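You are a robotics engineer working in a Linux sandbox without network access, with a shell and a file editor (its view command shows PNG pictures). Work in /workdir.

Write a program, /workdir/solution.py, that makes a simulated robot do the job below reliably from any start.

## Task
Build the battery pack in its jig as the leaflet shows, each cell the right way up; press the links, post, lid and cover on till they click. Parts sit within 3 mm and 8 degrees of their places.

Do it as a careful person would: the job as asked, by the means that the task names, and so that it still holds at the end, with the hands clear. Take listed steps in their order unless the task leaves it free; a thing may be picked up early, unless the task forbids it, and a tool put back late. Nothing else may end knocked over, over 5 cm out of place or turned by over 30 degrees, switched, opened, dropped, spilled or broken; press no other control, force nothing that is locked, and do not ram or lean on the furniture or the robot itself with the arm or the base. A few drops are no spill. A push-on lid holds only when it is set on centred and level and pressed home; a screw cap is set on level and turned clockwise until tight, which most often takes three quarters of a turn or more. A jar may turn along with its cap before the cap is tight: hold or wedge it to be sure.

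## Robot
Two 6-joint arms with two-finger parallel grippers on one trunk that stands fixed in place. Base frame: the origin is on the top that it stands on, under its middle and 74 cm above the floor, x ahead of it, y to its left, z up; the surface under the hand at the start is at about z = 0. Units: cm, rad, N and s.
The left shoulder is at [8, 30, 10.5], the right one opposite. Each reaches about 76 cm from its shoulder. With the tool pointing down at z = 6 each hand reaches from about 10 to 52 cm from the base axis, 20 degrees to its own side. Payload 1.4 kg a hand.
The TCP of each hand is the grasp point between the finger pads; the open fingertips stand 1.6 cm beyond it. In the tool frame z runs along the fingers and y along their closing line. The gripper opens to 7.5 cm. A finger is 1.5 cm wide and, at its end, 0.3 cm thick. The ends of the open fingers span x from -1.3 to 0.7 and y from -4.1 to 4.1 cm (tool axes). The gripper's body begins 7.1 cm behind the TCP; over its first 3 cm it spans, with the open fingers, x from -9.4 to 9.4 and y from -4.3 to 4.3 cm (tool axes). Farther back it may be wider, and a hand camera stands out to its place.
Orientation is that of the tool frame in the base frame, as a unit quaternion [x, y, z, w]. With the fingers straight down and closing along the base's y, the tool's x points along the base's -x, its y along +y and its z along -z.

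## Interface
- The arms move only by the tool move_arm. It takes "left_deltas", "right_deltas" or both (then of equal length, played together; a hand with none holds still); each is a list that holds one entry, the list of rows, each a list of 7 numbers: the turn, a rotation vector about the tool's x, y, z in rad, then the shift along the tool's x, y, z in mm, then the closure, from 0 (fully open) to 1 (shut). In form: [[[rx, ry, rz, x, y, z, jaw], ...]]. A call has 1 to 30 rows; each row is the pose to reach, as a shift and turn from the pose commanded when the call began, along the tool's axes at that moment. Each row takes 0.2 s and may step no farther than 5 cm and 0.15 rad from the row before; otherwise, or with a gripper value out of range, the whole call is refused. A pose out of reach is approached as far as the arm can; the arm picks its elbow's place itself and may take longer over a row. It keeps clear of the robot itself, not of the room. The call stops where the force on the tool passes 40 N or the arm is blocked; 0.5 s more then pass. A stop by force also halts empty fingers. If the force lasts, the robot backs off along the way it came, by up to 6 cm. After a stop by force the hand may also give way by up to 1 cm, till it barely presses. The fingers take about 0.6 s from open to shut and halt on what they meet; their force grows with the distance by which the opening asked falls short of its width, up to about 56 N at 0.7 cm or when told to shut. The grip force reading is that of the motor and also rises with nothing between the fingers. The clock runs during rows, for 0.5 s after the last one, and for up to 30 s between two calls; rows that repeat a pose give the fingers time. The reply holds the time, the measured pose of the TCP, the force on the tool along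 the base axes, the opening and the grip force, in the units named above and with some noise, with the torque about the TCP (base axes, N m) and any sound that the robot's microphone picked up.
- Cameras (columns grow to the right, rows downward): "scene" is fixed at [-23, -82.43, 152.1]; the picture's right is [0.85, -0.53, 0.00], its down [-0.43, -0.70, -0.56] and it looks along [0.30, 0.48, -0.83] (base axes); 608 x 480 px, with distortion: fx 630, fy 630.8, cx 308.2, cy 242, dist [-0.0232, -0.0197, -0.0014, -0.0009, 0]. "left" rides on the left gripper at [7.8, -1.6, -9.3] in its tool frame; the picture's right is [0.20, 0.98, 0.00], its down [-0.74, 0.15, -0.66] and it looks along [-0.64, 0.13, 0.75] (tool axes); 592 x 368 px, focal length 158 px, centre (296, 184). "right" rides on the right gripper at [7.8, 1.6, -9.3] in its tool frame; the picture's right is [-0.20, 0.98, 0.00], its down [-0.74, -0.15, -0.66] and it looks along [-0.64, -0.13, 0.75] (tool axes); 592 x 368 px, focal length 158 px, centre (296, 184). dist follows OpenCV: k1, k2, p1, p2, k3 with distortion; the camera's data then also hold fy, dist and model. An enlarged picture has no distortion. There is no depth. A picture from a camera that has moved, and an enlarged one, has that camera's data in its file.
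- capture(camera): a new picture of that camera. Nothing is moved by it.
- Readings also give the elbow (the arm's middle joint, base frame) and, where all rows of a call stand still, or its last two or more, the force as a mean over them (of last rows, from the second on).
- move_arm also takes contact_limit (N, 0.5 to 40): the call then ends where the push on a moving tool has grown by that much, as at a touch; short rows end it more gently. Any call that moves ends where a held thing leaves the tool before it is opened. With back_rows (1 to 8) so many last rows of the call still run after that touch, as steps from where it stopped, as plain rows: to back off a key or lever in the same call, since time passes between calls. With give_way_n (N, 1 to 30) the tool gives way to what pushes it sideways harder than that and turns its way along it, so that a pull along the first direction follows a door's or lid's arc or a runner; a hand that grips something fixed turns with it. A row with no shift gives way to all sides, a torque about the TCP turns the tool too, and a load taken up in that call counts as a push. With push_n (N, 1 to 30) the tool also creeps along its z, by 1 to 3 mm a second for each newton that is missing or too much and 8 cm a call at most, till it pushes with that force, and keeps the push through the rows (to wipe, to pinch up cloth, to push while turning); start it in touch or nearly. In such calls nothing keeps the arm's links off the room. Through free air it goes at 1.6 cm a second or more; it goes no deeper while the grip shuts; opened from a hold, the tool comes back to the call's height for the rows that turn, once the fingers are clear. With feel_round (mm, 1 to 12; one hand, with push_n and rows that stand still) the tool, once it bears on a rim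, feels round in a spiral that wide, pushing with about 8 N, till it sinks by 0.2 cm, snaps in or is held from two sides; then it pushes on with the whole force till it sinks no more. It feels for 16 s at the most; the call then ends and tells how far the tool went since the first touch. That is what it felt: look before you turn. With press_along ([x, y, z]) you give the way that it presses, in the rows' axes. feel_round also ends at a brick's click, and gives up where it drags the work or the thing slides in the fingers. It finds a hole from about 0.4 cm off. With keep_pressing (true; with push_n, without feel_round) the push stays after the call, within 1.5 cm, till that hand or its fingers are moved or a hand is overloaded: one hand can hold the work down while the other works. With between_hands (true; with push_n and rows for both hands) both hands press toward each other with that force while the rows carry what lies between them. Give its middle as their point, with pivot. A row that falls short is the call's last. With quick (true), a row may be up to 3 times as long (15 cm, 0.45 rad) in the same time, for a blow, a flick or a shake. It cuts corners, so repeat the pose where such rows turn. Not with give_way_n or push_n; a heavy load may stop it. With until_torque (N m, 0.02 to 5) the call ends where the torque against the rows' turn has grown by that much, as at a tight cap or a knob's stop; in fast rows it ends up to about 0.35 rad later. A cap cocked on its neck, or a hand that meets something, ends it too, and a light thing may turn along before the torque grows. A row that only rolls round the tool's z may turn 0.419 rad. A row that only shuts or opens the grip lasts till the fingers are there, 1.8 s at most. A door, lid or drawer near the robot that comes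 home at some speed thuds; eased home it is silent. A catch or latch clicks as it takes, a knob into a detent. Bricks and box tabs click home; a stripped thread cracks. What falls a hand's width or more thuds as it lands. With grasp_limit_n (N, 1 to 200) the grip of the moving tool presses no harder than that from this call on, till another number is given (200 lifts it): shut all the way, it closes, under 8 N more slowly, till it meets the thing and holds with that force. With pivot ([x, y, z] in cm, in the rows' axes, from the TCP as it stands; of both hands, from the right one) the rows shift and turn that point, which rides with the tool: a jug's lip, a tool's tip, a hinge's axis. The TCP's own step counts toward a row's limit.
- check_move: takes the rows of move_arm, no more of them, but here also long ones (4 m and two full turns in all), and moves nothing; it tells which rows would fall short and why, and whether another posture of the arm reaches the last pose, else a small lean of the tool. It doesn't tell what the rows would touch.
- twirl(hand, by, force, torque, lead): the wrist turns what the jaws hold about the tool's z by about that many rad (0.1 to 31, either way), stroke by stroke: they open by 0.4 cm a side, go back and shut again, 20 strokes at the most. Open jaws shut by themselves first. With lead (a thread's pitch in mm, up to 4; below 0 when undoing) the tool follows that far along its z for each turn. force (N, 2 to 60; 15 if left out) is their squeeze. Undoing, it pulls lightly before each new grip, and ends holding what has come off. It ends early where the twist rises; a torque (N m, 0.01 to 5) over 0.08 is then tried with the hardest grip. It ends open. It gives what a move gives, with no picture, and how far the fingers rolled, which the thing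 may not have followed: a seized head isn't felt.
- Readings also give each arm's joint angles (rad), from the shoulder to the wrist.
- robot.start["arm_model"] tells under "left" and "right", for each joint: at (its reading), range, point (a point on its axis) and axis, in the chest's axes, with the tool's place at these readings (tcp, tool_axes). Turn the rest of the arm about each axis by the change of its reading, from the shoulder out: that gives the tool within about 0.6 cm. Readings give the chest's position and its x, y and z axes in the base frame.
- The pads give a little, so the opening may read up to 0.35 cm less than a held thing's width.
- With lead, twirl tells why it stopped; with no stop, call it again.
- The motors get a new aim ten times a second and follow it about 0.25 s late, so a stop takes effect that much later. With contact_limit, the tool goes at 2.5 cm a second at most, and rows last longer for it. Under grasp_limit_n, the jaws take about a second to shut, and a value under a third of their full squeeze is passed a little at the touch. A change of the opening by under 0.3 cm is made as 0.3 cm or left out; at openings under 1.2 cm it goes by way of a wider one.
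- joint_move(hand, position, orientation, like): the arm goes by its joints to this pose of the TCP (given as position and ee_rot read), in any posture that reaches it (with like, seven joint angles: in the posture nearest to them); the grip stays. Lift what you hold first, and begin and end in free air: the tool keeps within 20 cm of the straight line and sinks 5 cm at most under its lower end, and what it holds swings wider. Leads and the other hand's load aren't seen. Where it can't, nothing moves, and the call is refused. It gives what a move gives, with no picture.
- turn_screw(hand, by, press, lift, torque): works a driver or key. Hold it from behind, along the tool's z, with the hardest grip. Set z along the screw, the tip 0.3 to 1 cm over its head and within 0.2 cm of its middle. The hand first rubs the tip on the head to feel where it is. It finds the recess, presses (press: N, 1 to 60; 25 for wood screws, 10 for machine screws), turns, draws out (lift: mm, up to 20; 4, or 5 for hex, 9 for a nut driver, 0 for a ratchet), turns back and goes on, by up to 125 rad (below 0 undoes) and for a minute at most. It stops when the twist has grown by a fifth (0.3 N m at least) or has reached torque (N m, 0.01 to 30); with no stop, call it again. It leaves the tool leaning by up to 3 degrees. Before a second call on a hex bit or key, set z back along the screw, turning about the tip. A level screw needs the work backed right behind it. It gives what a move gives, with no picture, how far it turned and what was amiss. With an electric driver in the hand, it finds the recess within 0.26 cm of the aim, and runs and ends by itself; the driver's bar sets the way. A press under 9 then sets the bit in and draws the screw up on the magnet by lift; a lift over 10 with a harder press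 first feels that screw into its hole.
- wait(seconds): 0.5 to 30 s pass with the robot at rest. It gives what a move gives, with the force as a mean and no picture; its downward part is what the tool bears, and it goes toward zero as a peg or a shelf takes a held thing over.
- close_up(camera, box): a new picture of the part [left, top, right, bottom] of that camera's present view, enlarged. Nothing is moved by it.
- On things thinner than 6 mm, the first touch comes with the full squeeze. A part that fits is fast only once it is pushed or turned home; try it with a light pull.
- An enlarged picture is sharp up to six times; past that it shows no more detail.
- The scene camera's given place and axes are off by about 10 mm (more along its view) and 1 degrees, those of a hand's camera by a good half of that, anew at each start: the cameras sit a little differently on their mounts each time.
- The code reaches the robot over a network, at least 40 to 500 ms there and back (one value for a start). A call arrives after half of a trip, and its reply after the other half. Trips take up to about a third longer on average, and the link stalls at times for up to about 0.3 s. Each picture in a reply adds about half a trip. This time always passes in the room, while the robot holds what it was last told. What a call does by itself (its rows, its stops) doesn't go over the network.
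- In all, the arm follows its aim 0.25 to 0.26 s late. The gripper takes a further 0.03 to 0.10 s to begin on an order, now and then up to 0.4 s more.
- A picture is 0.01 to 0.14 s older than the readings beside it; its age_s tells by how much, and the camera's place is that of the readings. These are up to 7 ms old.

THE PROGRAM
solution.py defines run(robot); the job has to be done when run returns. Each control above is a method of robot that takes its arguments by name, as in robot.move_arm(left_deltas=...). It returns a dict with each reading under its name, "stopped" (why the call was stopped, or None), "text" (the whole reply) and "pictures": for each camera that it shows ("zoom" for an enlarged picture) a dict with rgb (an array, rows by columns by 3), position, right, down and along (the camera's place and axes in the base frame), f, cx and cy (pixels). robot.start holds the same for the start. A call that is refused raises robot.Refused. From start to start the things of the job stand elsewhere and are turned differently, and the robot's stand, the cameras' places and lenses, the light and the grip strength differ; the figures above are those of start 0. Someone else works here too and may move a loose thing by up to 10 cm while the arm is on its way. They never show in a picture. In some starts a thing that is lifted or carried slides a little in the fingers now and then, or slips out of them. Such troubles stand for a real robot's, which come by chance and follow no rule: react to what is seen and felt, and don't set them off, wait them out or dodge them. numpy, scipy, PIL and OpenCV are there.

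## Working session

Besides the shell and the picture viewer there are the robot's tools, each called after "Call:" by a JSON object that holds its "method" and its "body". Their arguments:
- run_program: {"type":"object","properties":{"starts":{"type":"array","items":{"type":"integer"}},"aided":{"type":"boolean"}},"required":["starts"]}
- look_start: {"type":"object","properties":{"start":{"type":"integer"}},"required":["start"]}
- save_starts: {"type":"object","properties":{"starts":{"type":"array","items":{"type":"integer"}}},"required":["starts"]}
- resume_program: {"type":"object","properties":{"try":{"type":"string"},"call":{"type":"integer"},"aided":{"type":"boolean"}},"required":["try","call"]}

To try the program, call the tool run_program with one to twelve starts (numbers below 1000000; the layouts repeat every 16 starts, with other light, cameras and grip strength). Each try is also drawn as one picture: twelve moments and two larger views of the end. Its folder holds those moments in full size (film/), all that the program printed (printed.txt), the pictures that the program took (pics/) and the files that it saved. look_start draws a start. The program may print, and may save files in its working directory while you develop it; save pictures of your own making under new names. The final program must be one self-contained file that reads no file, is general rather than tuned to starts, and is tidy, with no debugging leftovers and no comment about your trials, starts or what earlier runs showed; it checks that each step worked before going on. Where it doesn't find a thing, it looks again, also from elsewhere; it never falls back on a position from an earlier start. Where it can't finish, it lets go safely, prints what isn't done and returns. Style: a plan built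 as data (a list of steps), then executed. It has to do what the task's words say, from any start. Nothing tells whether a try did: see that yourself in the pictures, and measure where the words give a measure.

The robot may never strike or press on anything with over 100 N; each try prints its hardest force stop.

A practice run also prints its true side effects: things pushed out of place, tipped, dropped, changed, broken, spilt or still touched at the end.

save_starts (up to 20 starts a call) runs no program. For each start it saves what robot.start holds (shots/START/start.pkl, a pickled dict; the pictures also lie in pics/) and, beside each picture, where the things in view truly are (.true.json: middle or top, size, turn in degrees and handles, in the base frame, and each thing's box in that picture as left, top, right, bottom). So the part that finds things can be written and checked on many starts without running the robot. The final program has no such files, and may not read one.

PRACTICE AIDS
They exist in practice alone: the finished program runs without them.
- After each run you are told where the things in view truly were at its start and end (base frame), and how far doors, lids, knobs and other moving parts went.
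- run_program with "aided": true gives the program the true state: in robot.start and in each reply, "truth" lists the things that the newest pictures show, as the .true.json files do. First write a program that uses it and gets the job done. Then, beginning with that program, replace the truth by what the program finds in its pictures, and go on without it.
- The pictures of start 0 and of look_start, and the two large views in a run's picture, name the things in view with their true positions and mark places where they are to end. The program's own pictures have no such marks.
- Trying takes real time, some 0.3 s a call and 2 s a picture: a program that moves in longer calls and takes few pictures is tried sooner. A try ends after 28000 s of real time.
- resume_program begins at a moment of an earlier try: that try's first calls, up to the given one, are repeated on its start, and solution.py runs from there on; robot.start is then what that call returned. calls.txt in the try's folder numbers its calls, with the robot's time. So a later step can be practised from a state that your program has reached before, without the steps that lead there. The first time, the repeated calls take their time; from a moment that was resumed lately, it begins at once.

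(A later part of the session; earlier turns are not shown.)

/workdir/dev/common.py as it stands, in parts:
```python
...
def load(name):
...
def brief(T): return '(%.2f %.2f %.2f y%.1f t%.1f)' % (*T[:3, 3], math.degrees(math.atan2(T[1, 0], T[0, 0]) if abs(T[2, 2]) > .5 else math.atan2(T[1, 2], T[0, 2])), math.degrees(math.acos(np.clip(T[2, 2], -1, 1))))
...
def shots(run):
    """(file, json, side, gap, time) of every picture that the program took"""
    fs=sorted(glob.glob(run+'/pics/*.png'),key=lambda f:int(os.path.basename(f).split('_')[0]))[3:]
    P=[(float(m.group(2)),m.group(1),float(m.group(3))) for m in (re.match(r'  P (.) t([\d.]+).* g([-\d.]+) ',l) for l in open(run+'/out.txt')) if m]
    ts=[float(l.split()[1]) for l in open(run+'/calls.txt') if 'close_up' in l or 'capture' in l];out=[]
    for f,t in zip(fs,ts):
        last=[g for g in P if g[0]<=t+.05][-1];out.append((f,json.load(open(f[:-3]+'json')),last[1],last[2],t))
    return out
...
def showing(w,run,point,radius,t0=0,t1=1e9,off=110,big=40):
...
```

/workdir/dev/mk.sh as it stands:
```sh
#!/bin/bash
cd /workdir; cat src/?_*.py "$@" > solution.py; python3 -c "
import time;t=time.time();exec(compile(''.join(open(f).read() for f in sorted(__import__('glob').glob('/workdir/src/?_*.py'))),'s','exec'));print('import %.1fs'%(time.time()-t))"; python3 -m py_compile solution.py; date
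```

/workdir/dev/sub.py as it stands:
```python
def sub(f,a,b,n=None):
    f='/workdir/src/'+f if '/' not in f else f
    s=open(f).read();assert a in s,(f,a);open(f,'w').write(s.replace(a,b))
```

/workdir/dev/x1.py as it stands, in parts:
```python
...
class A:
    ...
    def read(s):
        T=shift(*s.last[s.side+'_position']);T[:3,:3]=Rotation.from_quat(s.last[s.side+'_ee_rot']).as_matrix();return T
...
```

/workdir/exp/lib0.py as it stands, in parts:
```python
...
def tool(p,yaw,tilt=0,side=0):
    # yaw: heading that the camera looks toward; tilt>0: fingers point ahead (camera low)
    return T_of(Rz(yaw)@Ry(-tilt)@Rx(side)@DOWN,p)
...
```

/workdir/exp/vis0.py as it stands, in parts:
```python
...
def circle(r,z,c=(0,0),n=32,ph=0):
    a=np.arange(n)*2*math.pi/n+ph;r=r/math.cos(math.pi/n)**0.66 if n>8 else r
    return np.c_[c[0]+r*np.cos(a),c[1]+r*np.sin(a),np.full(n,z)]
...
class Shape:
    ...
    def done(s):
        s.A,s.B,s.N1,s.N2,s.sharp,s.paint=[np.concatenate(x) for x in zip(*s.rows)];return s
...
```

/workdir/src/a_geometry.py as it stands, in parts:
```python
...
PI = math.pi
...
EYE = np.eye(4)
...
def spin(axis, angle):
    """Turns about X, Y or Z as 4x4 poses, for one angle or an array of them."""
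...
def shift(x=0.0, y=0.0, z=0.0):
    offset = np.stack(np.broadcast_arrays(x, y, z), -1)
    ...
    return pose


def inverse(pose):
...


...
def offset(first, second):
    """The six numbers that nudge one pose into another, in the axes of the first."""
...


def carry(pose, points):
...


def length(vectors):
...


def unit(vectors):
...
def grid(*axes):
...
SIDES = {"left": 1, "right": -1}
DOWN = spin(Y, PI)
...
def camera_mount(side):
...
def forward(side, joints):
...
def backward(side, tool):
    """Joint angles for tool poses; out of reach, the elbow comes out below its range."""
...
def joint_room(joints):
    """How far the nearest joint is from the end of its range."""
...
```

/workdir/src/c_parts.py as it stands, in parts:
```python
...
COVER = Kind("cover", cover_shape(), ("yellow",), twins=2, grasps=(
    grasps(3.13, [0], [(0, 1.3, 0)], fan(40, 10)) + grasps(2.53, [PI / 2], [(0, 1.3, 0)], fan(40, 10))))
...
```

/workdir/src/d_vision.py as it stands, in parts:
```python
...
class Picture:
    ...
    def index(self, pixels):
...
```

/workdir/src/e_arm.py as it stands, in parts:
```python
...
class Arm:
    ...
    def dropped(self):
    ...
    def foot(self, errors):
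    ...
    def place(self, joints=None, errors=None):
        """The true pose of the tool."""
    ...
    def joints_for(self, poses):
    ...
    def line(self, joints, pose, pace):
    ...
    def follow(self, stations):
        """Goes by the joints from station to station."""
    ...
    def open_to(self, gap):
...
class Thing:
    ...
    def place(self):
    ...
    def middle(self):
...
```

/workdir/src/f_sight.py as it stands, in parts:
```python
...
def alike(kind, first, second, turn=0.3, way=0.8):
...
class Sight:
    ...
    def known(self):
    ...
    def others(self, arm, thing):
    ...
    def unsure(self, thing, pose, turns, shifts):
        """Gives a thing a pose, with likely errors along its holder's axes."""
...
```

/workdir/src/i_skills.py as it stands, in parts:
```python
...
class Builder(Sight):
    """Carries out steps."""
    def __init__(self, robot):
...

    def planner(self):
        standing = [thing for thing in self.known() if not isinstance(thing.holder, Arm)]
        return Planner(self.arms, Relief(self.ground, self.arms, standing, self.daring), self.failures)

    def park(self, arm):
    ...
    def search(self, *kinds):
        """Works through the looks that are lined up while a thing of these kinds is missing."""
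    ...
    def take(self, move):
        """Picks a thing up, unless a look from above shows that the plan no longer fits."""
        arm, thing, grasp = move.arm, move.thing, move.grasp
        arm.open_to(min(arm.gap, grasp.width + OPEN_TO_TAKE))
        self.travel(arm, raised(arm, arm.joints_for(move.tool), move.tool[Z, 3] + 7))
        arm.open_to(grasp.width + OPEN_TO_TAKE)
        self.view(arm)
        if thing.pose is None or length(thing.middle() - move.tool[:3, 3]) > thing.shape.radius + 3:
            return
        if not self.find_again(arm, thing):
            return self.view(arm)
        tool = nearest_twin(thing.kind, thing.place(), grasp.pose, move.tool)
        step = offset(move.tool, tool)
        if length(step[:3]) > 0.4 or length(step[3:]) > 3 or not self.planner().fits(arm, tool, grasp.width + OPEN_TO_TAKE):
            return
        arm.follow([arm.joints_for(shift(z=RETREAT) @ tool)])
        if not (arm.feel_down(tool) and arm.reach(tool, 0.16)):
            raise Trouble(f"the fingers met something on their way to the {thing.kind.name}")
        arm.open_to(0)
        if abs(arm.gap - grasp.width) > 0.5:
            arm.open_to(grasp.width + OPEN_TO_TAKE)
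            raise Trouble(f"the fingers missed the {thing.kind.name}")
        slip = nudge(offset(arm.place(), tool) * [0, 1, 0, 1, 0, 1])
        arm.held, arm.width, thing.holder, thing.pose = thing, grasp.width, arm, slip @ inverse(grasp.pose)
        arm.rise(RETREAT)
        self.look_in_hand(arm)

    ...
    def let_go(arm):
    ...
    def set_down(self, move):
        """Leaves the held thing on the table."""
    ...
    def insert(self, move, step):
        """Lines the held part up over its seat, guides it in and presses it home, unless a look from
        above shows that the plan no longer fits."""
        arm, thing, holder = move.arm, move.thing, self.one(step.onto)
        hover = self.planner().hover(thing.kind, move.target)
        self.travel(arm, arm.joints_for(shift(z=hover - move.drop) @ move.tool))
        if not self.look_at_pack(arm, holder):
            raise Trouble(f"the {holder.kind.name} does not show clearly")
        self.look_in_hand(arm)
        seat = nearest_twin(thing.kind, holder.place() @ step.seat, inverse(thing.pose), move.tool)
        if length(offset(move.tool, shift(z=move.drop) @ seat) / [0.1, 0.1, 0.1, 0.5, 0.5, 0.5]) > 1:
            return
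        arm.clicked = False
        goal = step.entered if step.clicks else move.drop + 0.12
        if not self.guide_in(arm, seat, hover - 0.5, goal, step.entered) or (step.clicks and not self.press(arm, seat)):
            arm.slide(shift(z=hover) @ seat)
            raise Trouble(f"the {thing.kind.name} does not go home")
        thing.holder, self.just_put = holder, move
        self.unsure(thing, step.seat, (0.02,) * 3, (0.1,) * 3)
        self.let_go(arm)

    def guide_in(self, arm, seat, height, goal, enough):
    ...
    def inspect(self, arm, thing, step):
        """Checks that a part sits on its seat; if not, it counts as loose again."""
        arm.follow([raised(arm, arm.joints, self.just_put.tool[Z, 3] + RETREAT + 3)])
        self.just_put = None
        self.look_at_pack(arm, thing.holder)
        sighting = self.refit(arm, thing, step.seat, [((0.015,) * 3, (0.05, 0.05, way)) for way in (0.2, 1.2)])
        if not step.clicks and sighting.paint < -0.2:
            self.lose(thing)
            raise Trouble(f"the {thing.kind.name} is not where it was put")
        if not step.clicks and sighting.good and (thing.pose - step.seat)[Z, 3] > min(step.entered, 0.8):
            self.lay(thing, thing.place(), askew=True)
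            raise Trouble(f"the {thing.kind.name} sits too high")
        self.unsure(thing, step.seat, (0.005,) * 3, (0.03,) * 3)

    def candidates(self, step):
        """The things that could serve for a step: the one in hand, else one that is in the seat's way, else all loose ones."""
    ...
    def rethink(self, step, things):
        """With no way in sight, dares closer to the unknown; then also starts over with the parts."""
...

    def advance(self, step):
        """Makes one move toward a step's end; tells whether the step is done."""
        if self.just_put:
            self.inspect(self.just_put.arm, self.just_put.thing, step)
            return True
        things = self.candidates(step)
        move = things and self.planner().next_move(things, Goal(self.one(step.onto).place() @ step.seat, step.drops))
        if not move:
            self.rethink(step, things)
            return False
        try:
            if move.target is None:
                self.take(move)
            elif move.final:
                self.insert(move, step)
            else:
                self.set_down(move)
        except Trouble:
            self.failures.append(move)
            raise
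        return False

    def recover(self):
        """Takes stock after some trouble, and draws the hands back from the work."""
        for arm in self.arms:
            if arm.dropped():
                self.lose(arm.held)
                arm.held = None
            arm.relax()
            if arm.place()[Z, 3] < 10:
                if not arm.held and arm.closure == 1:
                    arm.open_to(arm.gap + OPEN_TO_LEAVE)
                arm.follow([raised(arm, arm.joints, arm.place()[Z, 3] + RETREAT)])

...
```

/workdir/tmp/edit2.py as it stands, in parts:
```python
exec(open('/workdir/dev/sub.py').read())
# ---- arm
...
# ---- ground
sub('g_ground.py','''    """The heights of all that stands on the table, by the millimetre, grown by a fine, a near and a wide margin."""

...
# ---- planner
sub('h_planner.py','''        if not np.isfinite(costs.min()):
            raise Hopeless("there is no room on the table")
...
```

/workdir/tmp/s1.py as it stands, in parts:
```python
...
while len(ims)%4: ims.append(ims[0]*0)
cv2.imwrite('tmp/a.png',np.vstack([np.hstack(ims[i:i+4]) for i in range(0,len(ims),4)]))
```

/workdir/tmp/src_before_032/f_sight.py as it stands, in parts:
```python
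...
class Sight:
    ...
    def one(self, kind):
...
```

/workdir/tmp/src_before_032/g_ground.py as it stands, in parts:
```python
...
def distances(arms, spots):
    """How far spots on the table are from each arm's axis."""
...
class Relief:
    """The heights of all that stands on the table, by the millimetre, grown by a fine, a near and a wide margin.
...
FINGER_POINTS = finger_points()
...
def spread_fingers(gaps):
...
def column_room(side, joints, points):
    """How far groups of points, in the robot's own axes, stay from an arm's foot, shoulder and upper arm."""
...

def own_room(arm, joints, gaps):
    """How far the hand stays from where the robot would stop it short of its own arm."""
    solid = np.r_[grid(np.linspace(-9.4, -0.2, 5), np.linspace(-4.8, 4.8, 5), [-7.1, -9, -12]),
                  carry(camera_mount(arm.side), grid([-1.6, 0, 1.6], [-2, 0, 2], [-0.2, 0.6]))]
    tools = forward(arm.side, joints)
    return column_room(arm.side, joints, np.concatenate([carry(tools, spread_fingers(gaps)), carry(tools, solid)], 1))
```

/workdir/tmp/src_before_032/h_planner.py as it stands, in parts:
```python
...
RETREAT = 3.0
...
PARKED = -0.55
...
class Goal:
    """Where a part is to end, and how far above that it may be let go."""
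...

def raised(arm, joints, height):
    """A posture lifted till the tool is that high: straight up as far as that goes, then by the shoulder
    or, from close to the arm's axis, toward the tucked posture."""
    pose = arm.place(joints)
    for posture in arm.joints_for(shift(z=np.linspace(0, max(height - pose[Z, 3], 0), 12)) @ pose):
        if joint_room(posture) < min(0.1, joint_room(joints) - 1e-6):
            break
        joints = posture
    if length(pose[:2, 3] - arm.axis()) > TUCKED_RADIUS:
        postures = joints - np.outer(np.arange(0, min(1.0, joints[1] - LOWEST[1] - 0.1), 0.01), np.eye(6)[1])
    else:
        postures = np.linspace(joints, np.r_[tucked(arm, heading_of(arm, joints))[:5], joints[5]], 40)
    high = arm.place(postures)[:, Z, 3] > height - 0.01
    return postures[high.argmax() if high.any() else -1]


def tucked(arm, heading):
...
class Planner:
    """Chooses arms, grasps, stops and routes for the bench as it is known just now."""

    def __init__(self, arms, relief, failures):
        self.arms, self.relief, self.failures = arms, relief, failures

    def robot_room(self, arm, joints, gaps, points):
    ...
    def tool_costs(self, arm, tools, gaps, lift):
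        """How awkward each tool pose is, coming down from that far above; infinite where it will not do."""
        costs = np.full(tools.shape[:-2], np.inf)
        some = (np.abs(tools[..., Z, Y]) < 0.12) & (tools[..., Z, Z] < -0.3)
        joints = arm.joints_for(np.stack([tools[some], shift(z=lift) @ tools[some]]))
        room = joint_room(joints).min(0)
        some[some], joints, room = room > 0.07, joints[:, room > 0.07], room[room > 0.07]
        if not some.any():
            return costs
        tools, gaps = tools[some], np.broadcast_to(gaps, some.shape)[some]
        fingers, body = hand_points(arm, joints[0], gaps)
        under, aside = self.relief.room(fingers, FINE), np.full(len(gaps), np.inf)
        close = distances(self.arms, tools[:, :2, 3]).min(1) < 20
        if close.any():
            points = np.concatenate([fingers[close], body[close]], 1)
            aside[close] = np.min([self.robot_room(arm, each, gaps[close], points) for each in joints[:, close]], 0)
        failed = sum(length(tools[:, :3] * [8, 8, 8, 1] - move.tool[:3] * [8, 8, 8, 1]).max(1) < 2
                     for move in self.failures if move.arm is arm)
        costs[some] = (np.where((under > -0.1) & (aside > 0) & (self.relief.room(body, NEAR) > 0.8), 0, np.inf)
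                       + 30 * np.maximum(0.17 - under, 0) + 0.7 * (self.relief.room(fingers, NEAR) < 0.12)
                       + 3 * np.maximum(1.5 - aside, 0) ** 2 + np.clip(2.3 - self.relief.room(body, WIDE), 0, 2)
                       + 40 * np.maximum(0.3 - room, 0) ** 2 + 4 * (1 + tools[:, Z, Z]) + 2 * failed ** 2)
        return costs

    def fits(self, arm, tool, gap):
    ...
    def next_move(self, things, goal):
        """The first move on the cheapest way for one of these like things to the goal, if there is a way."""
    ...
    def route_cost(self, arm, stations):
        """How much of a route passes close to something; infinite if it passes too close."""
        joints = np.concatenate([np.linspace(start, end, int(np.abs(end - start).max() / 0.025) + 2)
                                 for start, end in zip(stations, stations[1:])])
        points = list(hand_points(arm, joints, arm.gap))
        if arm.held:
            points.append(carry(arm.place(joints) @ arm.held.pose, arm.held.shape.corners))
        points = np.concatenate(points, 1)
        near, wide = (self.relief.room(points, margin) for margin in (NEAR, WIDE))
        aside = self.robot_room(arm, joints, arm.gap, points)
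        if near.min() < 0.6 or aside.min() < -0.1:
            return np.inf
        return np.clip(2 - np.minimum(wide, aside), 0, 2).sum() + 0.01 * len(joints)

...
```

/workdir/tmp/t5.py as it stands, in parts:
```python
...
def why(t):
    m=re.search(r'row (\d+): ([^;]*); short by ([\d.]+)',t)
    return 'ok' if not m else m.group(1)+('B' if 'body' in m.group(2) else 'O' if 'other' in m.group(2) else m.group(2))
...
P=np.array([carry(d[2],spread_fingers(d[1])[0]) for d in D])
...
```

```bash
cd /workdir && python3 - <<'E'
exec(open('dev/sub.py').read())
def cut(f,a,b,new):
    f='src/'+f;s=open(f).read();i=s.index(a);j=s.index(b,i) if b else len(s);open(f,'w').write(s[:i]+new+s[j:])
cut('g_ground.py','def own_room',None,'''def plinth_room(points):
    """How far groups of points, in the robot's own axes, stay from the plates under both arms and the bar between them."""
    beyond = (np.abs(points * [0, 1, 0]) * -1 + points * [1, 0, 1])[..., None, :] - PLINTHS
    return (length(np.maximum(beyond, 0)) + np.minimum(beyond.max(-1), 0)).min((-1, -2))


def own_room(arm, joints, gaps):
    """How far the hand stays from where the robot would stop it short of itself."""
    tools = forward(arm.side, joints)
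    fingers, body = carry(tools, spread_fingers(gaps)), carry(tools, np.r_[
        grid(np.linspace(-9.4, -0.2, 5), np.linspace(-4.8, 4.8, 5), [-7.1, -9, -12]),
        carry(camera_mount(arm.side), grid([-1.6, 0, 1.6], [-2, 0, 2], [-0.2, 0.6]))])
    return np.min([column_room(arm.side, joints, np.concatenate([fingers, body], 1)) - 0.5,
                   plinth_room(fingers) - 1.6, plinth_room(body)], 0)
''')
sub('g_ground.py','''    beyond = (np.abs(points * [0, 1, 0]) * -1 + points * [1, 0, 1])[..., None, :] - PLINTHS
''','''    mirrored = np.where([False, True, False], -np.abs(points), points)
    beyond = mirrored[..., None, :] - np.array([[8.1, -20.2, 4.33], [4.9, 9.0, 0.4]])
''')
sub('h_planner.py','''    def __init__(self, arms, relief, failures):
        self.arms, self.relief, self.failures = arms, relief, failures
''','''    def __init__(self, arms, relief, failures, daring):
        self.arms, self.relief, self.failures, self.slack = arms, relief, failures, 0.15 * daring
''')
sub('h_planner.py','''        some = (np.abs(tools[..., Z, Y]) < 0.12) & (tools[..., Z, Z] < -0.3)
        joints = arm.joints_for(np.stack([tools[some], shift(z=lift) @ tools[some]]))
''','''        some = (np.abs(tools[..., Z, Y]) < 0.48) & (tools[..., Z, Z] < -0.3)
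        joints = arm.joints_for(np.stack([tools[some], above(tools[some], lift)]))
''')
sub('h_planner.py','''        close = distances(self.arms, tools[:, :2, 3]).min(1) < 20
''','''        close = (distances(self.arms, tools[:, :2, 3]).min(1) < 20) | (tools[:, X, 3] < 12)
''')
sub('h_planner.py','(aside > 0) &','(aside > -self.slack) &')
sub('h_planner.py','''+ 3 * np.maximum(1.5 - aside, 0) ** 2 +''','''+ 4 * np.maximum(1.0 - aside, 0) ** 2 +''')
sub('h_planner.py','''4 * (1 + tools[:, Z, Z]) + 2 * failed ** 2)''','''4 * (1 + tools[:, Z, Z]) + 0.5 * failed ** 2
                       + 10 * tools[:, Z, Y] ** 2)''')
sub('h_planner.py','aside.min() < -0.1:','aside.min() < -0.6 - self.slack:')
sub('h_planner.py','''def raised(''','''def above(tool, height):
    """The pose from which the fingers come down: straight above, but square to their closing line."""
    way = unit(EYE[Z, :3] - tool[..., Z, Y, None] * tool[..., :3, Y])
    return shift(*np.moveaxis(height * way, -1, 0)) @ tool


def raised(''')
sub('i_skills.py','''    def planner(self):
        standing = [thing for thing in self.known() if not isinstance(thing.holder, Arm)]
        return Planner(self.arms, Relief(self.ground, self.arms, standing, self.daring), self.failures)
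''','''    def planner(self, wanted=None):
        """A planner for the bench as it is; a wanted thing that lies askew is not in its own way."""
        standing = [thing for thing in self.known() if not isinstance(thing.holder, Arm) and not (thing is wanted and thing.askew)]
        return Planner(self.arms, Relief(self.ground, self.arms, standing, self.daring), self.failures, self.daring)
''')
sub('i_skills.py','not self.planner().fits(arm, tool','not self.planner(thing).fits(arm, tool')
sub('i_skills.py','arm.follow([arm.joints_for(shift(z=RETREAT) @ tool)])','arm.follow([arm.joints_for(above(tool, RETREAT))])')
sub('i_skills.py','''        arm.held, arm.width, thing.holder, thing.pose = thing, grasp.width, arm, slip @ inverse(grasp.pose)
''','''        arm.held, arm.width = thing, grasp.width
        thing.holder, thing.pose, thing.askew = arm, slip @ inverse(grasp.pose), False
''')
cut('i_skills.py','    def advance(','    def recover(','''    def choose(self, things, goal):
        """The next move, if there is one: first for a thing that lies askew, as it may be in the way of others."""
        for thing in things:
            move = thing.askew and self.planner(thing).next_move([thing], goal)
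            if move:
                return move
        return self.planner().next_move(things, goal)

    def advance(self, step):
        """Makes one move toward a step's end; tells whether the step is done."""
        if self.just_put:
            self.inspect(self.just_put.arm, self.just_put.thing, step)
            return True
        things, holder = self.candidates(step), self.one(step.onto)
        for thing in things:
            if thing.loose and not step.clicks and alike(step.kind, thing.place(), holder.place() @ step.seat, 0.27, 0.3):
                self.settle(thing, step)
                return True
        move = things and self.choose(things, Goal(holder.place() @ step.seat, step.drops))
        if not move:
            self.rethink(step, things)
            return False
        held = move.arm.held
        try:
            if move.target is None:
                self.take(move)
            elif move.final:
                self.insert(move, step)
            else:
                self.set_down(move)
        except Trouble:
            self.failures += [move] * (1 if move.arm.dropped() else 2)
            raise
        self.failures += [move] * (move.arm.held is held)
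        return False

''')
sub('i_skills.py','''        thing.holder, self.just_put = holder, move
        self.unsure(thing, step.seat, (0.02,) * 3, (0.1,) * 3)
        self.let_go(arm)
''','''        self.just_put = move
        self.settle(thing, step)
        self.let_go(arm)

    def settle(self, thing, step):
        """Takes a thing to be on its seat."""
        thing.holder, thing.askew = self.one(step.onto), False
        self.unsure(thing, step.seat, (0.005,) * 3, (0.03,) * 3)
''')
sub('i_skills.py','''sits too high")
        self.unsure(thing, step.seat, (0.005,) * 3, (0.03,) * 3)
''','''sits too high")
        self.settle(thing, step)
''')
E
ls runs/*/state.pkl | wc -l; python3 dev/plan1.py runs/029_start{64,65,67,68,71} runs/027_start{49,51,55} 2>&1 | cut -c1-420
```

```text
27
start64 47s baseintot:L0>(40,40)0 L0>0 | heatsenso:R12>12 | L12>12 | L6>6 | L0>0 | L12>12d1.4 | L24>24d1.8 | L6>6d1.4 | L6>6d1.4 | L12>12d1.4 | L24>24d1.8 | L12>12d1.8 | L5>5 | R10>10 | R5>5 | L20>20 | terminalp:L20>(14,-5)20 R30>60 | lid:R20>20 | contactco:R20>20
start65 39s baseintot:L10>10 | heatsenso:R6>6 | L12>12 | L12>12 | L12>12d1.4 | L12>12d1.4 | R48>48d1.8 | L12>12d1.4 | L12>12d1.4 | L12>12d1.4 | L12>12d1.4 | L18>18d1.8 | L10>10 | R10>10 | R5>5 | R25>25 | terminalp:L10>(13,-14)10 R30>60 | lid:R20>20 | contactco:R20>20
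start67 55s baseintot:L20>20 | heatsenso:R6>6 | L6>6 | L12>12 | L0>0 | L6>6 | R42>42d1.4 | L6>6d1.4 | L6>6d1.4 | L6>6d1.4 | L6>6d1.4 | L12>12d1.8 | L5>5 | R5>5 | R5>5 | R10>10 | terminalp:L0>(17,-3)0 R30>60 | lid:R10>10 | contactco:???? !!!none
start68 27s baseintot:L20>20 | heatsenso:R0>0 | L6>6 | L12>12 | L12>12d1.4 | R12>12 | L24>(14,4)24 R6>6 | L6>6d1.4 | L6>6d1.4 | R24>24d1.8 | L30>30d1.8 | L18>18d1.8 | R5>5 | R0>0 | R20>20 | R0>0 | terminalp:R30>60 | lid:R10>10 | contactco:L10>10
start71 180s baseintot:L10>10 | heatsenso:R6>6 | L6>6 | L12>12 | L0>0 | R48>(42,9)42 L30>60d1.8 | L48>(18,-8)42 R30>60d1.4 | L6>6d1.4 | L6>6d1.4 | L6>6d1.4 | ?L42>(40,21)48 L30>60d1.4 | ?L6>(14,-6)6 R48>(27,-50)42 R30>60d1.8 | L5>5 | R5>5 | R5>5 | L30>30 | terminalp:R30>60 | lid:R10>10 | contactco:R20>20
start49 24s baseintot:L10>10 | heatsenso:R6>6 | L12>12 | L12>12 | L12>12d1.4 | L6>6d1.4 | R42>42d1.4 | L12>12d1.4 | L12>12d1.4 | L12>12d1.4 | L24>24d1.8 | L18>18d1.8 | R10>10 | L5>5 | R5>5 | R30>30 | terminalp:L20 !!!the way is blocked | lid:R20>20 | contactco:R20>20
start51 44s baseintot:L20>20 | heatsenso:R6>6 | L6>6 | L12>12 | L0>0 | L36>36d1.8 | R36>36d1.8 | L6>6d1.4 | L6>6d1.4 | L6>6d1.4 | L6>6d1.4 | L12>12d1.8 | L5>5 | R5>5 | R5>5 | R10>10 | terminalp:L0>(17,-3)0 R30>60 | lid:R10>10 | contactco:???? !!!none
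start55 38s baseintot:L20>20 | heatsenso:R6>6 | L6>6 | L6>6 | L0>0 | L6>(16,2)6 R0>0 | L30>30d1.8 | L6>6d1.4 | L6>6d1.4 | L6>6d1.4 | L6>6d1.4 | L12>12d1.8 | L5>5 | R5>5 | R5>5 | L30>30 | terminalp:R30>60 | lid:R10>10 | contactco:R20>20
```

```bash
cd /workdir && cat > tmp/f1.py <<'E'
exec(open('/workdir/dev/common.py').read())
for d in sorted(glob.glob('runs/*/state.pkl'),key=lambda f:int(f.split('start')[1].split('/')[0])%16):
    try: w=load(d)
    except Exception as e: continue
    out=[]
    for t in w.known():
        m=t.middle()
        if t.loose and m[0]<14.5:
            own=[carry(inverse(a.foot(a.errors)),m[None])[0][:2].round(1).tolist() for a in w.arms]
            out.append('%s %s'%(t.kind.name,m[:2].round(1)))
    print(int(d.split('start')[1].split('/')[0])%16,d[5:-10],'; '.join(out))
E
python3 tmp/f1.py; python3 - <<'E'
import json,glob
for s in range(16):
    T={}
    for f in glob.glob('/workdir/shots/%d/pics/*.true.json'%s):
        for t in json.load(open(f))['things']:
            if 'centre' in t and t['centre'][0]<14.5: T[tuple(t['centre'])]=t['name']
    print(s,[(n[-5:],c[:2]) for c,n in T.items()])
E
```

```text
0 029_start64 base [14.2 11.3]; link [ 13.1 -10. ]; post [ 13.1 -20.6]; cell [13.8 27.5]
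0 014_start32 base [14.4 10.4]; link [ 13.2 -10.9]; post [ 13.1 -21.5]; cell [14.2 26.4]
0 020_start32 base [13.8 12. ]; link [13.  -9.3]; post [ 13.5 -19.9]; cell [13.2 28.1]
0 019_start32 base [14.  11.7]; link [13.2 -9.6]; post [ 13.2 -20.2]; cell [13.5 27.8]
1 027_start49 post [  7.7 -17.5]; cell [10.4 25.2]; cell [ 8.5 43.3]
1 029_start65 post [  8.  -16.6]; cell [13.1 26. ]; cell [12.  44.2]
2 014_start34 link [ 14.4 -36.1]
2 020_start34 
2 018_start34 link [ 14.5 -36.4]
2 015_start34 
2 019_start34 link [ 13.6 -36.5]
3 027_start51 cover [ 5.5 -7.8]; cell [14.1 24.5]
3 029_start67 cover [ 5.6 -7.7]; cell [13.3 25. ]
4 029_start68 link [ 10.1 -11.3]; cell [10.7 13.2]; cell [ 9.5 19.8]
5 029_start69 post [ 13.3 -13.4]
6 029_start70 link [  9.4 -15. ]; cell [11.  43.1]
7 029_start71 link [ 11.1 -13.4]; link [10.  -1.2]; cell [ 6.7 18.3]; cell [13.9 30.5]
7 027_start55 link [ 11.2 -12.1]; link [10.6  0.2]; cell [ 8.1 19.6]; sensor [10.7  0.7]
8 014_start40 
8 027_start56 
8 029_start72 
9 029_start73 post [ 10.1 -45.5]
10 029_start74 link [11.3 -4. ]
11 029_start75 post [ 10.6 -15.8]; cell [13.4 18.6]
12 027_start60 cell [13.9 -8.5]
13 029_start77 post [ 14.1 -60.3]
14 027_start62 post [ 12.6 -13.8]
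0 [(' link', (13.3, -9.1))]
1 [(' cell', (14.3, 26.4)), (' post', (7.0, -15.8))]
2 []
3 [(' cell', (14.1, 24.3))]
4 [(' cell', (11.1, 12.7)), (' cell', (10.1, 19.3)), (' link', (10.0, -11.7))]
5 []
6 [(' link', (9.8, -15.3))]
7 [(' cell', (13.4, 30.1)), (' cell', (6.7, 17.6)), (' link', (12.3, -13.8)), (' link', (10.7, -1.7))]
8 []
9 []
10 [(' link', (12.5, -4.1))]
11 [(' post', (10.5, -14.3))]
12 [(' cell', (14.4, -8.0))]
13 []
14 []
15 []
```

```bash
cd /workdir && grep -A28 "NEXT_MOVE right cover" runs/027_start51/out.txt | cut -c1-170 | head -44; cat runs/027_start51/printed.txt; cat > tmp/t7.py <<'E'
exec(open('/workdir/tmp/t5.py').read().split('for name,m in')[0])
R=[(abs(d[2][1,3]),d[0][0],d[1],d[3],P[k][:,0].min(),P[k][:,2].min()) for k,d in enumerate(D) if abs(d[2][1,3])<15]
print(len(R))
for r in sorted(R,key=lambda r:(round(r[0]/4),r[4])):
    if r[4]<8 and r[5]<3.5: print('%.0f %s %s %s x%.1f z%.1f'%r,end=' | ')
E
python3 tmp/t7.py | tail -2 | cut -c1-3500
```

```text
minus-up cell 1: the cell does not go home
minus-up cell 3: the cell does not sit right
minus-up cell 3: the cell does not go home
minus-up cell 3: the cell does not go home
minus-up cell 3: the cell does not go home
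minus-up cell 3: the cell does not go home
minus-up cell 3: the cell does not go home
minus-up cell 3: the cell does not go home
minus-up cell 3: the fingers missed the cell
minus-up cell 3: the cell does not go home
minus-up cell 3: the cell does not go home
Stopped: too many tries. Not done: minus-up cell 3, minus-up cell 4, minus-up cell 5, link 1, link 2, link 3, link 4, terminal post, lid, contact cover.
168
14 r 3.7 ok x-2.4 z0.4 | 14 l 3.7 ok x-1.9 z0.9 | 14 l 3.7 ok x-0.4 z0.4 | 14 l 3.7 ok x-0.2 z1.1 | 14 r 3.7 ok x0.2 z1.8 | 14 l 0.0 ok x0.4 z2.0 | 14 l 3.7 ok x0.5 z1.0 | 13 r 3.7 ok x0.5 z2.3 | 14 r 3.7 ok x0.6 z2.2 | 14 r 3.7 ok x0.8 z2.8 | 13 r 0.0 ok x0.8 z2.1 | 13 l 3.7 ok x0.9 z0.3 | 14 r 3.7 ok x1.0 z0.9 | 14 l 3.7 ok x1.3 z0.7 | 14 l 3.7 ok x1.7 z1.1 | 13 l 3.7 ok x1.8 z3.3 | 14 r 3.7 ok x2.0 z2.2 | 13 r 3.7 ok x2.0 z0.7 | 13 r 0.0 ok x2.8 z0.7 | 13 l 3.7 ok x3.0 z1.0 | 13 r 0.0 ok x3.6 z0.3 | 14 l 3.7 ok x3.8 z1.8 | 14 l 0.0 ok x4.0 z2.4 | 13 r 3.7 ok x4.0 z1.4 | 14 l 3.7 ok x4.1 z0.2 | 14 r 0.0 ok x4.5 z2.4 | 14 l 3.7 ok x4.9 z0.7 | 13 l 0.0 ok x5.1 z0.2 | 13 l 0.0 ok x5.2 z1.5 | 14 r 0.0 2B x5.3 z0.3 | 14 l 0.0 ok x5.4 z1.7 | 13 l 3.7 ok x5.5 z1.0 | 13 l 3.7 ok x5.5 z0.8 | 13 l 3.7 ok x5.6 z0.4 | 13 l 3.7 ok x5.8 z2.1 | 13 l 3.7 ok x5.8 z2.5 | 13 r 3.7 ok x5.9 z0.5 | 14 l 0.0 ok x6.1 z1.7 | 13 l 0.0 ok x6.3 z1.2 | 14 r 3.7 ok x6.6 z1.8 | 13 l 3.7 ok x6.7 z2.0 | 13 r 3.7 ok x7.0 z2.1 | 13 r 0.0 ok x7.4 z0.8 | 13 l 3.7 ok x7.8 z0.4 | 15 r 3.7 2B x-1.6 z1.8 | 14 l 3.7 ok x-1.3 z2.8 | 15 r 3.7 2B x-1.1 z2.0 | 14 l 3.7 ok x-0.5 z0.5 | 15 l 0.0 ok x-0.4 z0.8 | 14 r 3.7 2B x-0.2 z2.3 | 15 r 3.7 ok x-0.2 z3.1 | 15 r 0.0 ok x-0.2 z0.7 | 15 l 3.7 ok x0.4 z1.9 | 14 l 3.7 ok x0.9 z1.0 | 15 r 0.0 2B x1.0 z0.2 | 14 r 3.7 ok x1.1 z1.6 | 14 r 0.0 ok x1.2 z1.4 | 14 r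 0.0 ok x1.4 z2.0 | 15 r 3.7 ok x1.5 z2.2 | 14 l 3.7 2B x1.8 z0.3 | 14 l 3.7 ok x2.0 z0.1 | 15 r 0.0 ok x2.4 z1.1 | 14 r 3.7 ok x2.5 z2.2 | 15 l 3.7 ok x2.5 z2.8 | 15 l 0.0 ok x2.7 z2.7 | 14 r 3.7 ok x2.7 z2.1 | 15 l 3.7 ok x2.8 z3.2 | 15 r 0.0 ok x2.9 z3.5 | 15 l 3.7 ok x2.9 z0.9 | 15 r 3.7 ok x3.2 z3.1 | 14 r 3.7 ok x3.4 z1.1 | 14 r 3.7 ok x3.5 z1.6 | 15 r 3.7 ok x3.5 z2.7 | 15 r 3.7 ok x3.6 z0.8 | 14 r 3.7 ok x3.8 z0.2 | 15 l 3.7 ok x3.8 z1.5 | 14 r 3.7 ok x3.8 z2.3 | 15 l 3.7 ok x3.9 z1.4 | 14 l 3.7 ok x3.9 z0.3 | 15 r 3.7 2B x4.1 z2.1 | 14 r 3.7 ok x4.2 z3.4 | 15 l 3.7 ok x4.4 z3.5 | 15 r 0.0 ok x4.4 z1.0 | 15 r 0.0 ok x4.5 z1.6 | 15 l 3.7 ok x4.7 z1.7 | 14 r 3.7 ok x4.7 z3.2 | 15 r 0.0 ok x4.9 z2.9 | 14 l 3.7 ok x4.9 z0.8 | 15 l 3.7 ok x5.0 z2.2 | 14 r 0.0 ok x5.2 z0.6 | 14 l 3.7 ok x5.3 z0.9 | 15 l 0.0 ok x5.4 z2.0 | 15 r 3.7 ok x5.4 z3.3 | 14 r 0.0 ok x5.4 z1.6 | 15 r 3.7 ok x5.5 z2.0 | 15 r 3.7 ok x5.7 z3.1 | 14 r 3.7 ok x6.0 z0.2 | 14 r 3.7 ok x6.2 z0.2 | 15 r 3.7 ok x6.3 z0.6 | 14 l 3.7 ok x6.4 z2.0 | 15 l 3.7 ok x6.5 z0.1 | 15 r 3.7 ok x6.5 z1.0 | 14 l 3.7 ok x6.7 z0.2 | 14 l 3.7 ok x7.1 z2.3 | 15 r 0.0 ok x7.2 z2.7 | 15 l 3.7 ok x7.2 z2.3 | 14 l 3.7 ok x7.5 z1.1 | 14 l 3.7 ok x7.5 z0.1 | 15 l 3.7 ok x7.6 z0.3 | 15 r 3.7 ok x7.7 z2.3 | 15 l 0.0 ok x8.0 z1.6 | 
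```

```bash
cd /workdir && ls runs/030_start47 runs/031_start47; cat tmp/x7.py; cat tmp/x6.py | head -50; cut -c1-200 runs/030_start47/printed.txt | head -70
```

```text
runs/030_start47:
calls.txt
dbg
film
film.png
out.txt
pics
printed.txt
probe.pkl
solution.py
truth.txt

runs/031_start47:
calls.txt
dbg
film
film.png
out.txt
pics
printed.txt
probe.pkl
solution.py
truth.txt
def run(robot):
    w = Builder(robot); out = []; rng = np.random.default_rng(2)
    for a, o, n in ((w.arms[1], w.arms[0], 700), (w.arms[0], w.arms[1], 700)):
        o.follow([tucked(o, PARKED)]); a.follow([tucked(a, 1.0)])
        for gap in (0.0, 3.7):
            a.open_to(gap); k = 0
            while k < n / 2:
                x, y = rng.uniform(4, 16), rng.uniform(13, 24 if a.side == 'right' else 32)
                z = rng.uniform(1.8, 9); pose = shift(x, y, z) @ spin(Z, rng.uniform(-PI, PI)) @ spin(Y, math.radians(rng.uniform(-45, 45))) @ DOWN
                T = np.array([shift(z=12 - z) @ pose, pose]); J = backward(a.side, T)
                if joint_room(J).min() < 0.05 or own_room(a, J, gap).min() < -0.5: continue
                P = carry(pose, spread_fingers(gap)[0]); d = length(np.maximum(np.c_[P[:, 0] - 9.6, 20 - P[:, 1], P[:, 2] - 5], 0)).min()
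                if d > 4 or (d < 0.01 and rng.random() < .8): continue
                rows = [(offset(forward(a.side, a.aim), t) * [1, 1, 1, 10, 10, 10]).tolist() + [a.closure] for t in T]
                out.append((a.side, gap, pose, robot.check_move(**{a.side + '_deltas': [rows]})['text'])); k += 1
    pickle.dump(out, open('probe.pkl', 'wb'))
def run(robot):
    w = Builder(robot); a = w.arms[1]
    w.arms[0].follow([tucked(w.arms[0], PARKED)]); a.follow([tucked(a, 0.9)]); a.open_to(3.7)
    rng = np.random.default_rng(1); out = []; texts = {}
    def ok(T):
        st = offset(forward('right', a.aim), T) * [1, 1, 1, 10, 10, 10]
        t = robot.check_move(right_deltas=[[st.tolist() + [a.closure]]])['text']
        texts[''.join(c for c in t if not c.isdigit() and c not in '.-')] = t
        return 'every row' in t or 'another posture' in t, t
    while len(out) < 200:
        mast = len(out) % 2
        z = rng.choice([1.9, 4.5, 4.5, 7.5, 12, 17]); yaw = rng.uniform(-PI, PI); lean = math.radians(rng.uniform(-15, 15) if mast and rng.random() < .5 else rng.uniform(-60, 60))
        c = np.array([0, rng.uniform(-18, 18)]) if mast else np.array([6, 30]); h = rng.uniform(-.6, .6) if mast else rng.uniform(-1.6, .5)
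        T = lambda r: shift(*(c + r * np.array([math.cos(h), math.sin(h)])), z) @ spin(Z, yaw) @ spin(Y, -lean) @ DOWN
        rs = np.arange(2, 26, .375); J = np.array([backward('right', T(r)) for r in rs]); good = joint_room(J) > 0.04
        good &= own_room(a, J, 3.7) > .7
        if not good[8:].any(): continue
        top = len(rs) - 1 - good[::-1].argmax(); lo = top
        while lo > 0 and good[lo - 1]: lo -= 1
        if rs[lo] > 9 or top - lo < 12: continue
        first, hi, why = lo, top + 1, ''
        while lo < hi:
            mid = (lo + hi) // 2; o, t = ok(T(rs[mid]))
            if o: hi = mid
            else: lo = mid + 1; why = t
        out.append((mast, T(rs[min(lo, top)]), lo == first, lo > top, why))
    pickle.dump((out, w.arms[0].joints), open('probe.pkl', 'wb')); [dbg(t) for t in texts.values()]
```

```bash
cd /workdir && cat > tmp/t8.py <<'E'
exec(open('/workdir/dev/common.py').read())
out,_=pickle.load(open('runs/030_start47/probe.pkl','rb'))
R=[]
for mast,T,first,never,why in out:
    if mast and T[2,3]<5:
        P=carry(T,spread_fingers(3.7)[0]);tip=P[P[:,2]<P[:,2].min()+1]
        R.append((T[1,3],T[0,3],T[2,3],tip[:,0].min(),P[:,2].min(),'free' if first else 'never' if never else 'limit'))
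for r in sorted(R): print('y%.1f x%.1f z%.1f tipx%.1f tipz%.1f %s'%r,end=' | ')
w=load('runs/029_start67/state_15.pkl');c=w.one(COVER);print(brief(c.pose))
ns=showing(w,'runs/029_start67',c.middle(),1.5,big=10,off=150);print(ns[:10],[shots('runs/029_start67')[n][0] for n in ns[:3]])
print([s[0] for s in shots('runs/029_start67') if 'zoom' not in s[0]][:12])
E
python3 tmp/t8.py
```

```text
Traceback (most recent call last):
  File "/workdir/tmp/t8.py", line 2, in <module>
    out,_=pickle.load(open('runs/030_start47/probe.pkl','rb'))
    ^^^^^
ValueError: too many values to unpack (expected 2)
```

```bash
cd /workdir && cat > tmp/x8.py <<'E'
def run(robot):
    w = Builder(robot); out = []; rng = np.random.default_rng(3)
    for a, o, n in ((w.arms[1], w.arms[0], 500), (w.arms[0], w.arms[1], 200)):
        o.follow([tucked(o, PARKED)]); a.follow([tucked(a, 1.0)])
        for gap in (0.0, 4.3):
            a.open_to(gap); k = 0
            while k < n / 2:
                x, y = rng.uniform(1, 10), rng.uniform(-14, 6) * -SIDES[a.side]
                z = rng.uniform(1.7, 5); pose = shift(x, y, z) @ spin(Z, rng.uniform(-PI, PI)) @ spin(Y, math.radians(rng.uniform(-40, 40))) @ DOWN
                T = np.array([shift(z=12 - z) @ pose, pose]); J = backward(a.side, T)
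                if joint_room(J).min() < 0.05: continue
                rows = [(offset(forward(a.side, a.aim), t) * [1, 1, 1, 10, 10, 10]).tolist() + [a.closure] for t in T]
                out.append((a.side, gap, pose, robot.check_move(**{a.side + '_deltas': [rows]})['text'])); k += 1
    pickle.dump(out, open('probe.pkl', 'wb'))
E
dev/mk.sh dev/hooks.py tmp/x8.py
```

```text
import 1.3s
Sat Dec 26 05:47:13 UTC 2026
```

Call:
{"method": "run_program", "body": {"starts": [67], "aided": true}}

```text
start 67: the program ran to its end; ended at 272 s after 708 calls; force stops 0; side effects: none; picture: runs/032_start67/film.png
truly, at the start (base frame, cm): pack base middle [38.9, 12.5, 2.7], turned -7.0 degrees; green cell middle [30.3, 41.6, 2.2], turned 3.0 degrees; green cell middle [26.4, 26.6, 2.5], turned -81.0 degrees; green cell middle [14.1, 24.3, 2.2], turned 128.0 degrees; green cell middle [27.1, 22.4, 2.5], turned -81.0 degrees; green cell middle [27.7, 18.3, 2.5], turned -81.0 degrees; green cell middle [30.5, 35.7, 2.5], turned -81.0 degrees; green cell middle [31.8, 27.4, 2.5], turned -81.0 degrees; green cell middle [31.1, 31.6, 2.5], turned -81.0 degrees; green cell middle [43.4, 24.0, 2.2], turned -164.0 degrees; green cell middle [33.1, 19.1, 2.5], turned -81.0 degrees; heat sensor middle [45.2, -10.9, 2.4], turned -81.0 degrees; cell link middle [33.1, -18.4, 0.5], turned -21.0 degrees; cell link middle [15.4, -20.6, 0.5], turned -172.0 degrees; cell link middle [22.1, -11.9, 0.5], turned 173.0 degrees; cell link middle [54.2, -26.6, 0.5], turned 98.0 degrees
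truly, at the end (base frame, cm): pack base middle [38.9, 12.5, 2.7], turned -7.0 degrees; green cell middle [30.3, 41.6, 2.2], turned 3.0 degrees; green cell middle [14.1, 24.3, 2.2], turned 128.0 degrees; green cell middle [30.5, 35.7, 2.5], turned -81.0 degrees; green cell middle [31.8, 27.4, 2.5], turned -81.0 degrees; green cell middle [31.1, 31.6, 2.5], turned -81.0 degrees; green cell middle [43.4, 24.0, 2.2], turned -164.0 degrees; green cell middle [33.1, 19.1, 2.5], turned -81.0 degrees; heat sensor middle [45.2, -10.9, 2.4], turned -81.0 degrees; cell link middle [33.1, -18.4, 0.5], turned -21.0 degrees; cell link middle [15.4, -20.6, 0.5], turned -172.0 degrees; cell link middle [22.1, -11.9, 0.5], turned 173.0 degrees; cell link middle [54.2, -26.6, 0.5], turned 98.0 degrees; terminal post middle [17.1, -0.8, 1.0], turned 54.0 degrees; pack lid middle [41.6, -26.2, 1.8], turned -98.0 degrees; contact cover middle [6.1, -8.3, 1.1], turned 117.0 degrees
```

```bash
cd /workdir && cat > tmp/t8.py <<'E'
exec(open('/workdir/dev/common.py').read())
import collections
out=pickle.load(open('runs/032_start67/probe.pkl','rb'))
def why(t):
    m=re.search(r'row (\d+): ([^;]*); short by ([\d.]+)',t)
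    return 'ok' if not m else m.group(1)+('B' if 'body' in m.group(2) else 'O' if 'other' in m.group(2) else m.group(2))
print(collections.Counter((s,g,why(t)) for s,g,T,t in out))
im=np.full((700,1400,3),255,np.uint8)
for s,g,T,t in out:
    P=carry(T,spread_fingers(g)[0]);tip=P[FINGER_POINTS[:,2]>0.5];q=tip[tip[:,0].argmin()];k=why(t)
    col={'ok':(0,170,0),'2B':(0,0,255),'1B':(255,0,0)}.get(k,(0,0,0))
    cv2.circle(im,(int(350-q[1]*20),int(600-q[0]*45)),3,col,-1)
    if abs(q[1])<9 and k!='1B': cv2.circle(im,(int(800+q[0]*45),int(600-q[2]*100)),3,col,-1)
for v in range(-15,16,5): cv2.putText(im,str(v),(350-v*20,690),0,.5,(0,0,0))
for v in range(0,12,2): cv2.putText(im,str(v),(5,600-v*45),0,.5,(0,0,0));cv2.putText(im,str(v),(800+v*45,690),0,.5,(0,0,0));cv2.putText(im,str(v/2),(720,600-v*50),0,.5,(0,0,0))
cv2.imwrite('tmp/a.png',im)
E
python3 tmp/t8.py
```

```text
Counter({('right', 0.0, 'ok'): 152, ('right', 4.3, 'ok'): 103, ('right', 4.3, '2B'): 87, ('right', 0.0, '2B'): 63, ('right', 4.3, '1B'): 56, ('left', 0.0, 'ok'): 54, ('left', 4.3, 'ok'): 46, ('left', 0.0, '2B'): 34, ('right', 0.0, '1B'): 33, ('left', 4.3, '2B'): 27, ('left', 4.3, '1B'): 25, ('left', 0.0, '1B'): 11, ('right', 4.3, '1joint 4 at its end (1 is at the shoulder)'): 4, ('right', 0.0, '1joint 4 at its end (1 is at the shoulder)'): 2, ('left', 4.3, '1joint 4 at its end (1 is at the shoulder)'): 2, ('left', 0.0, '1joint 4 at its end (1 is at the shoulder)'): 1})
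```

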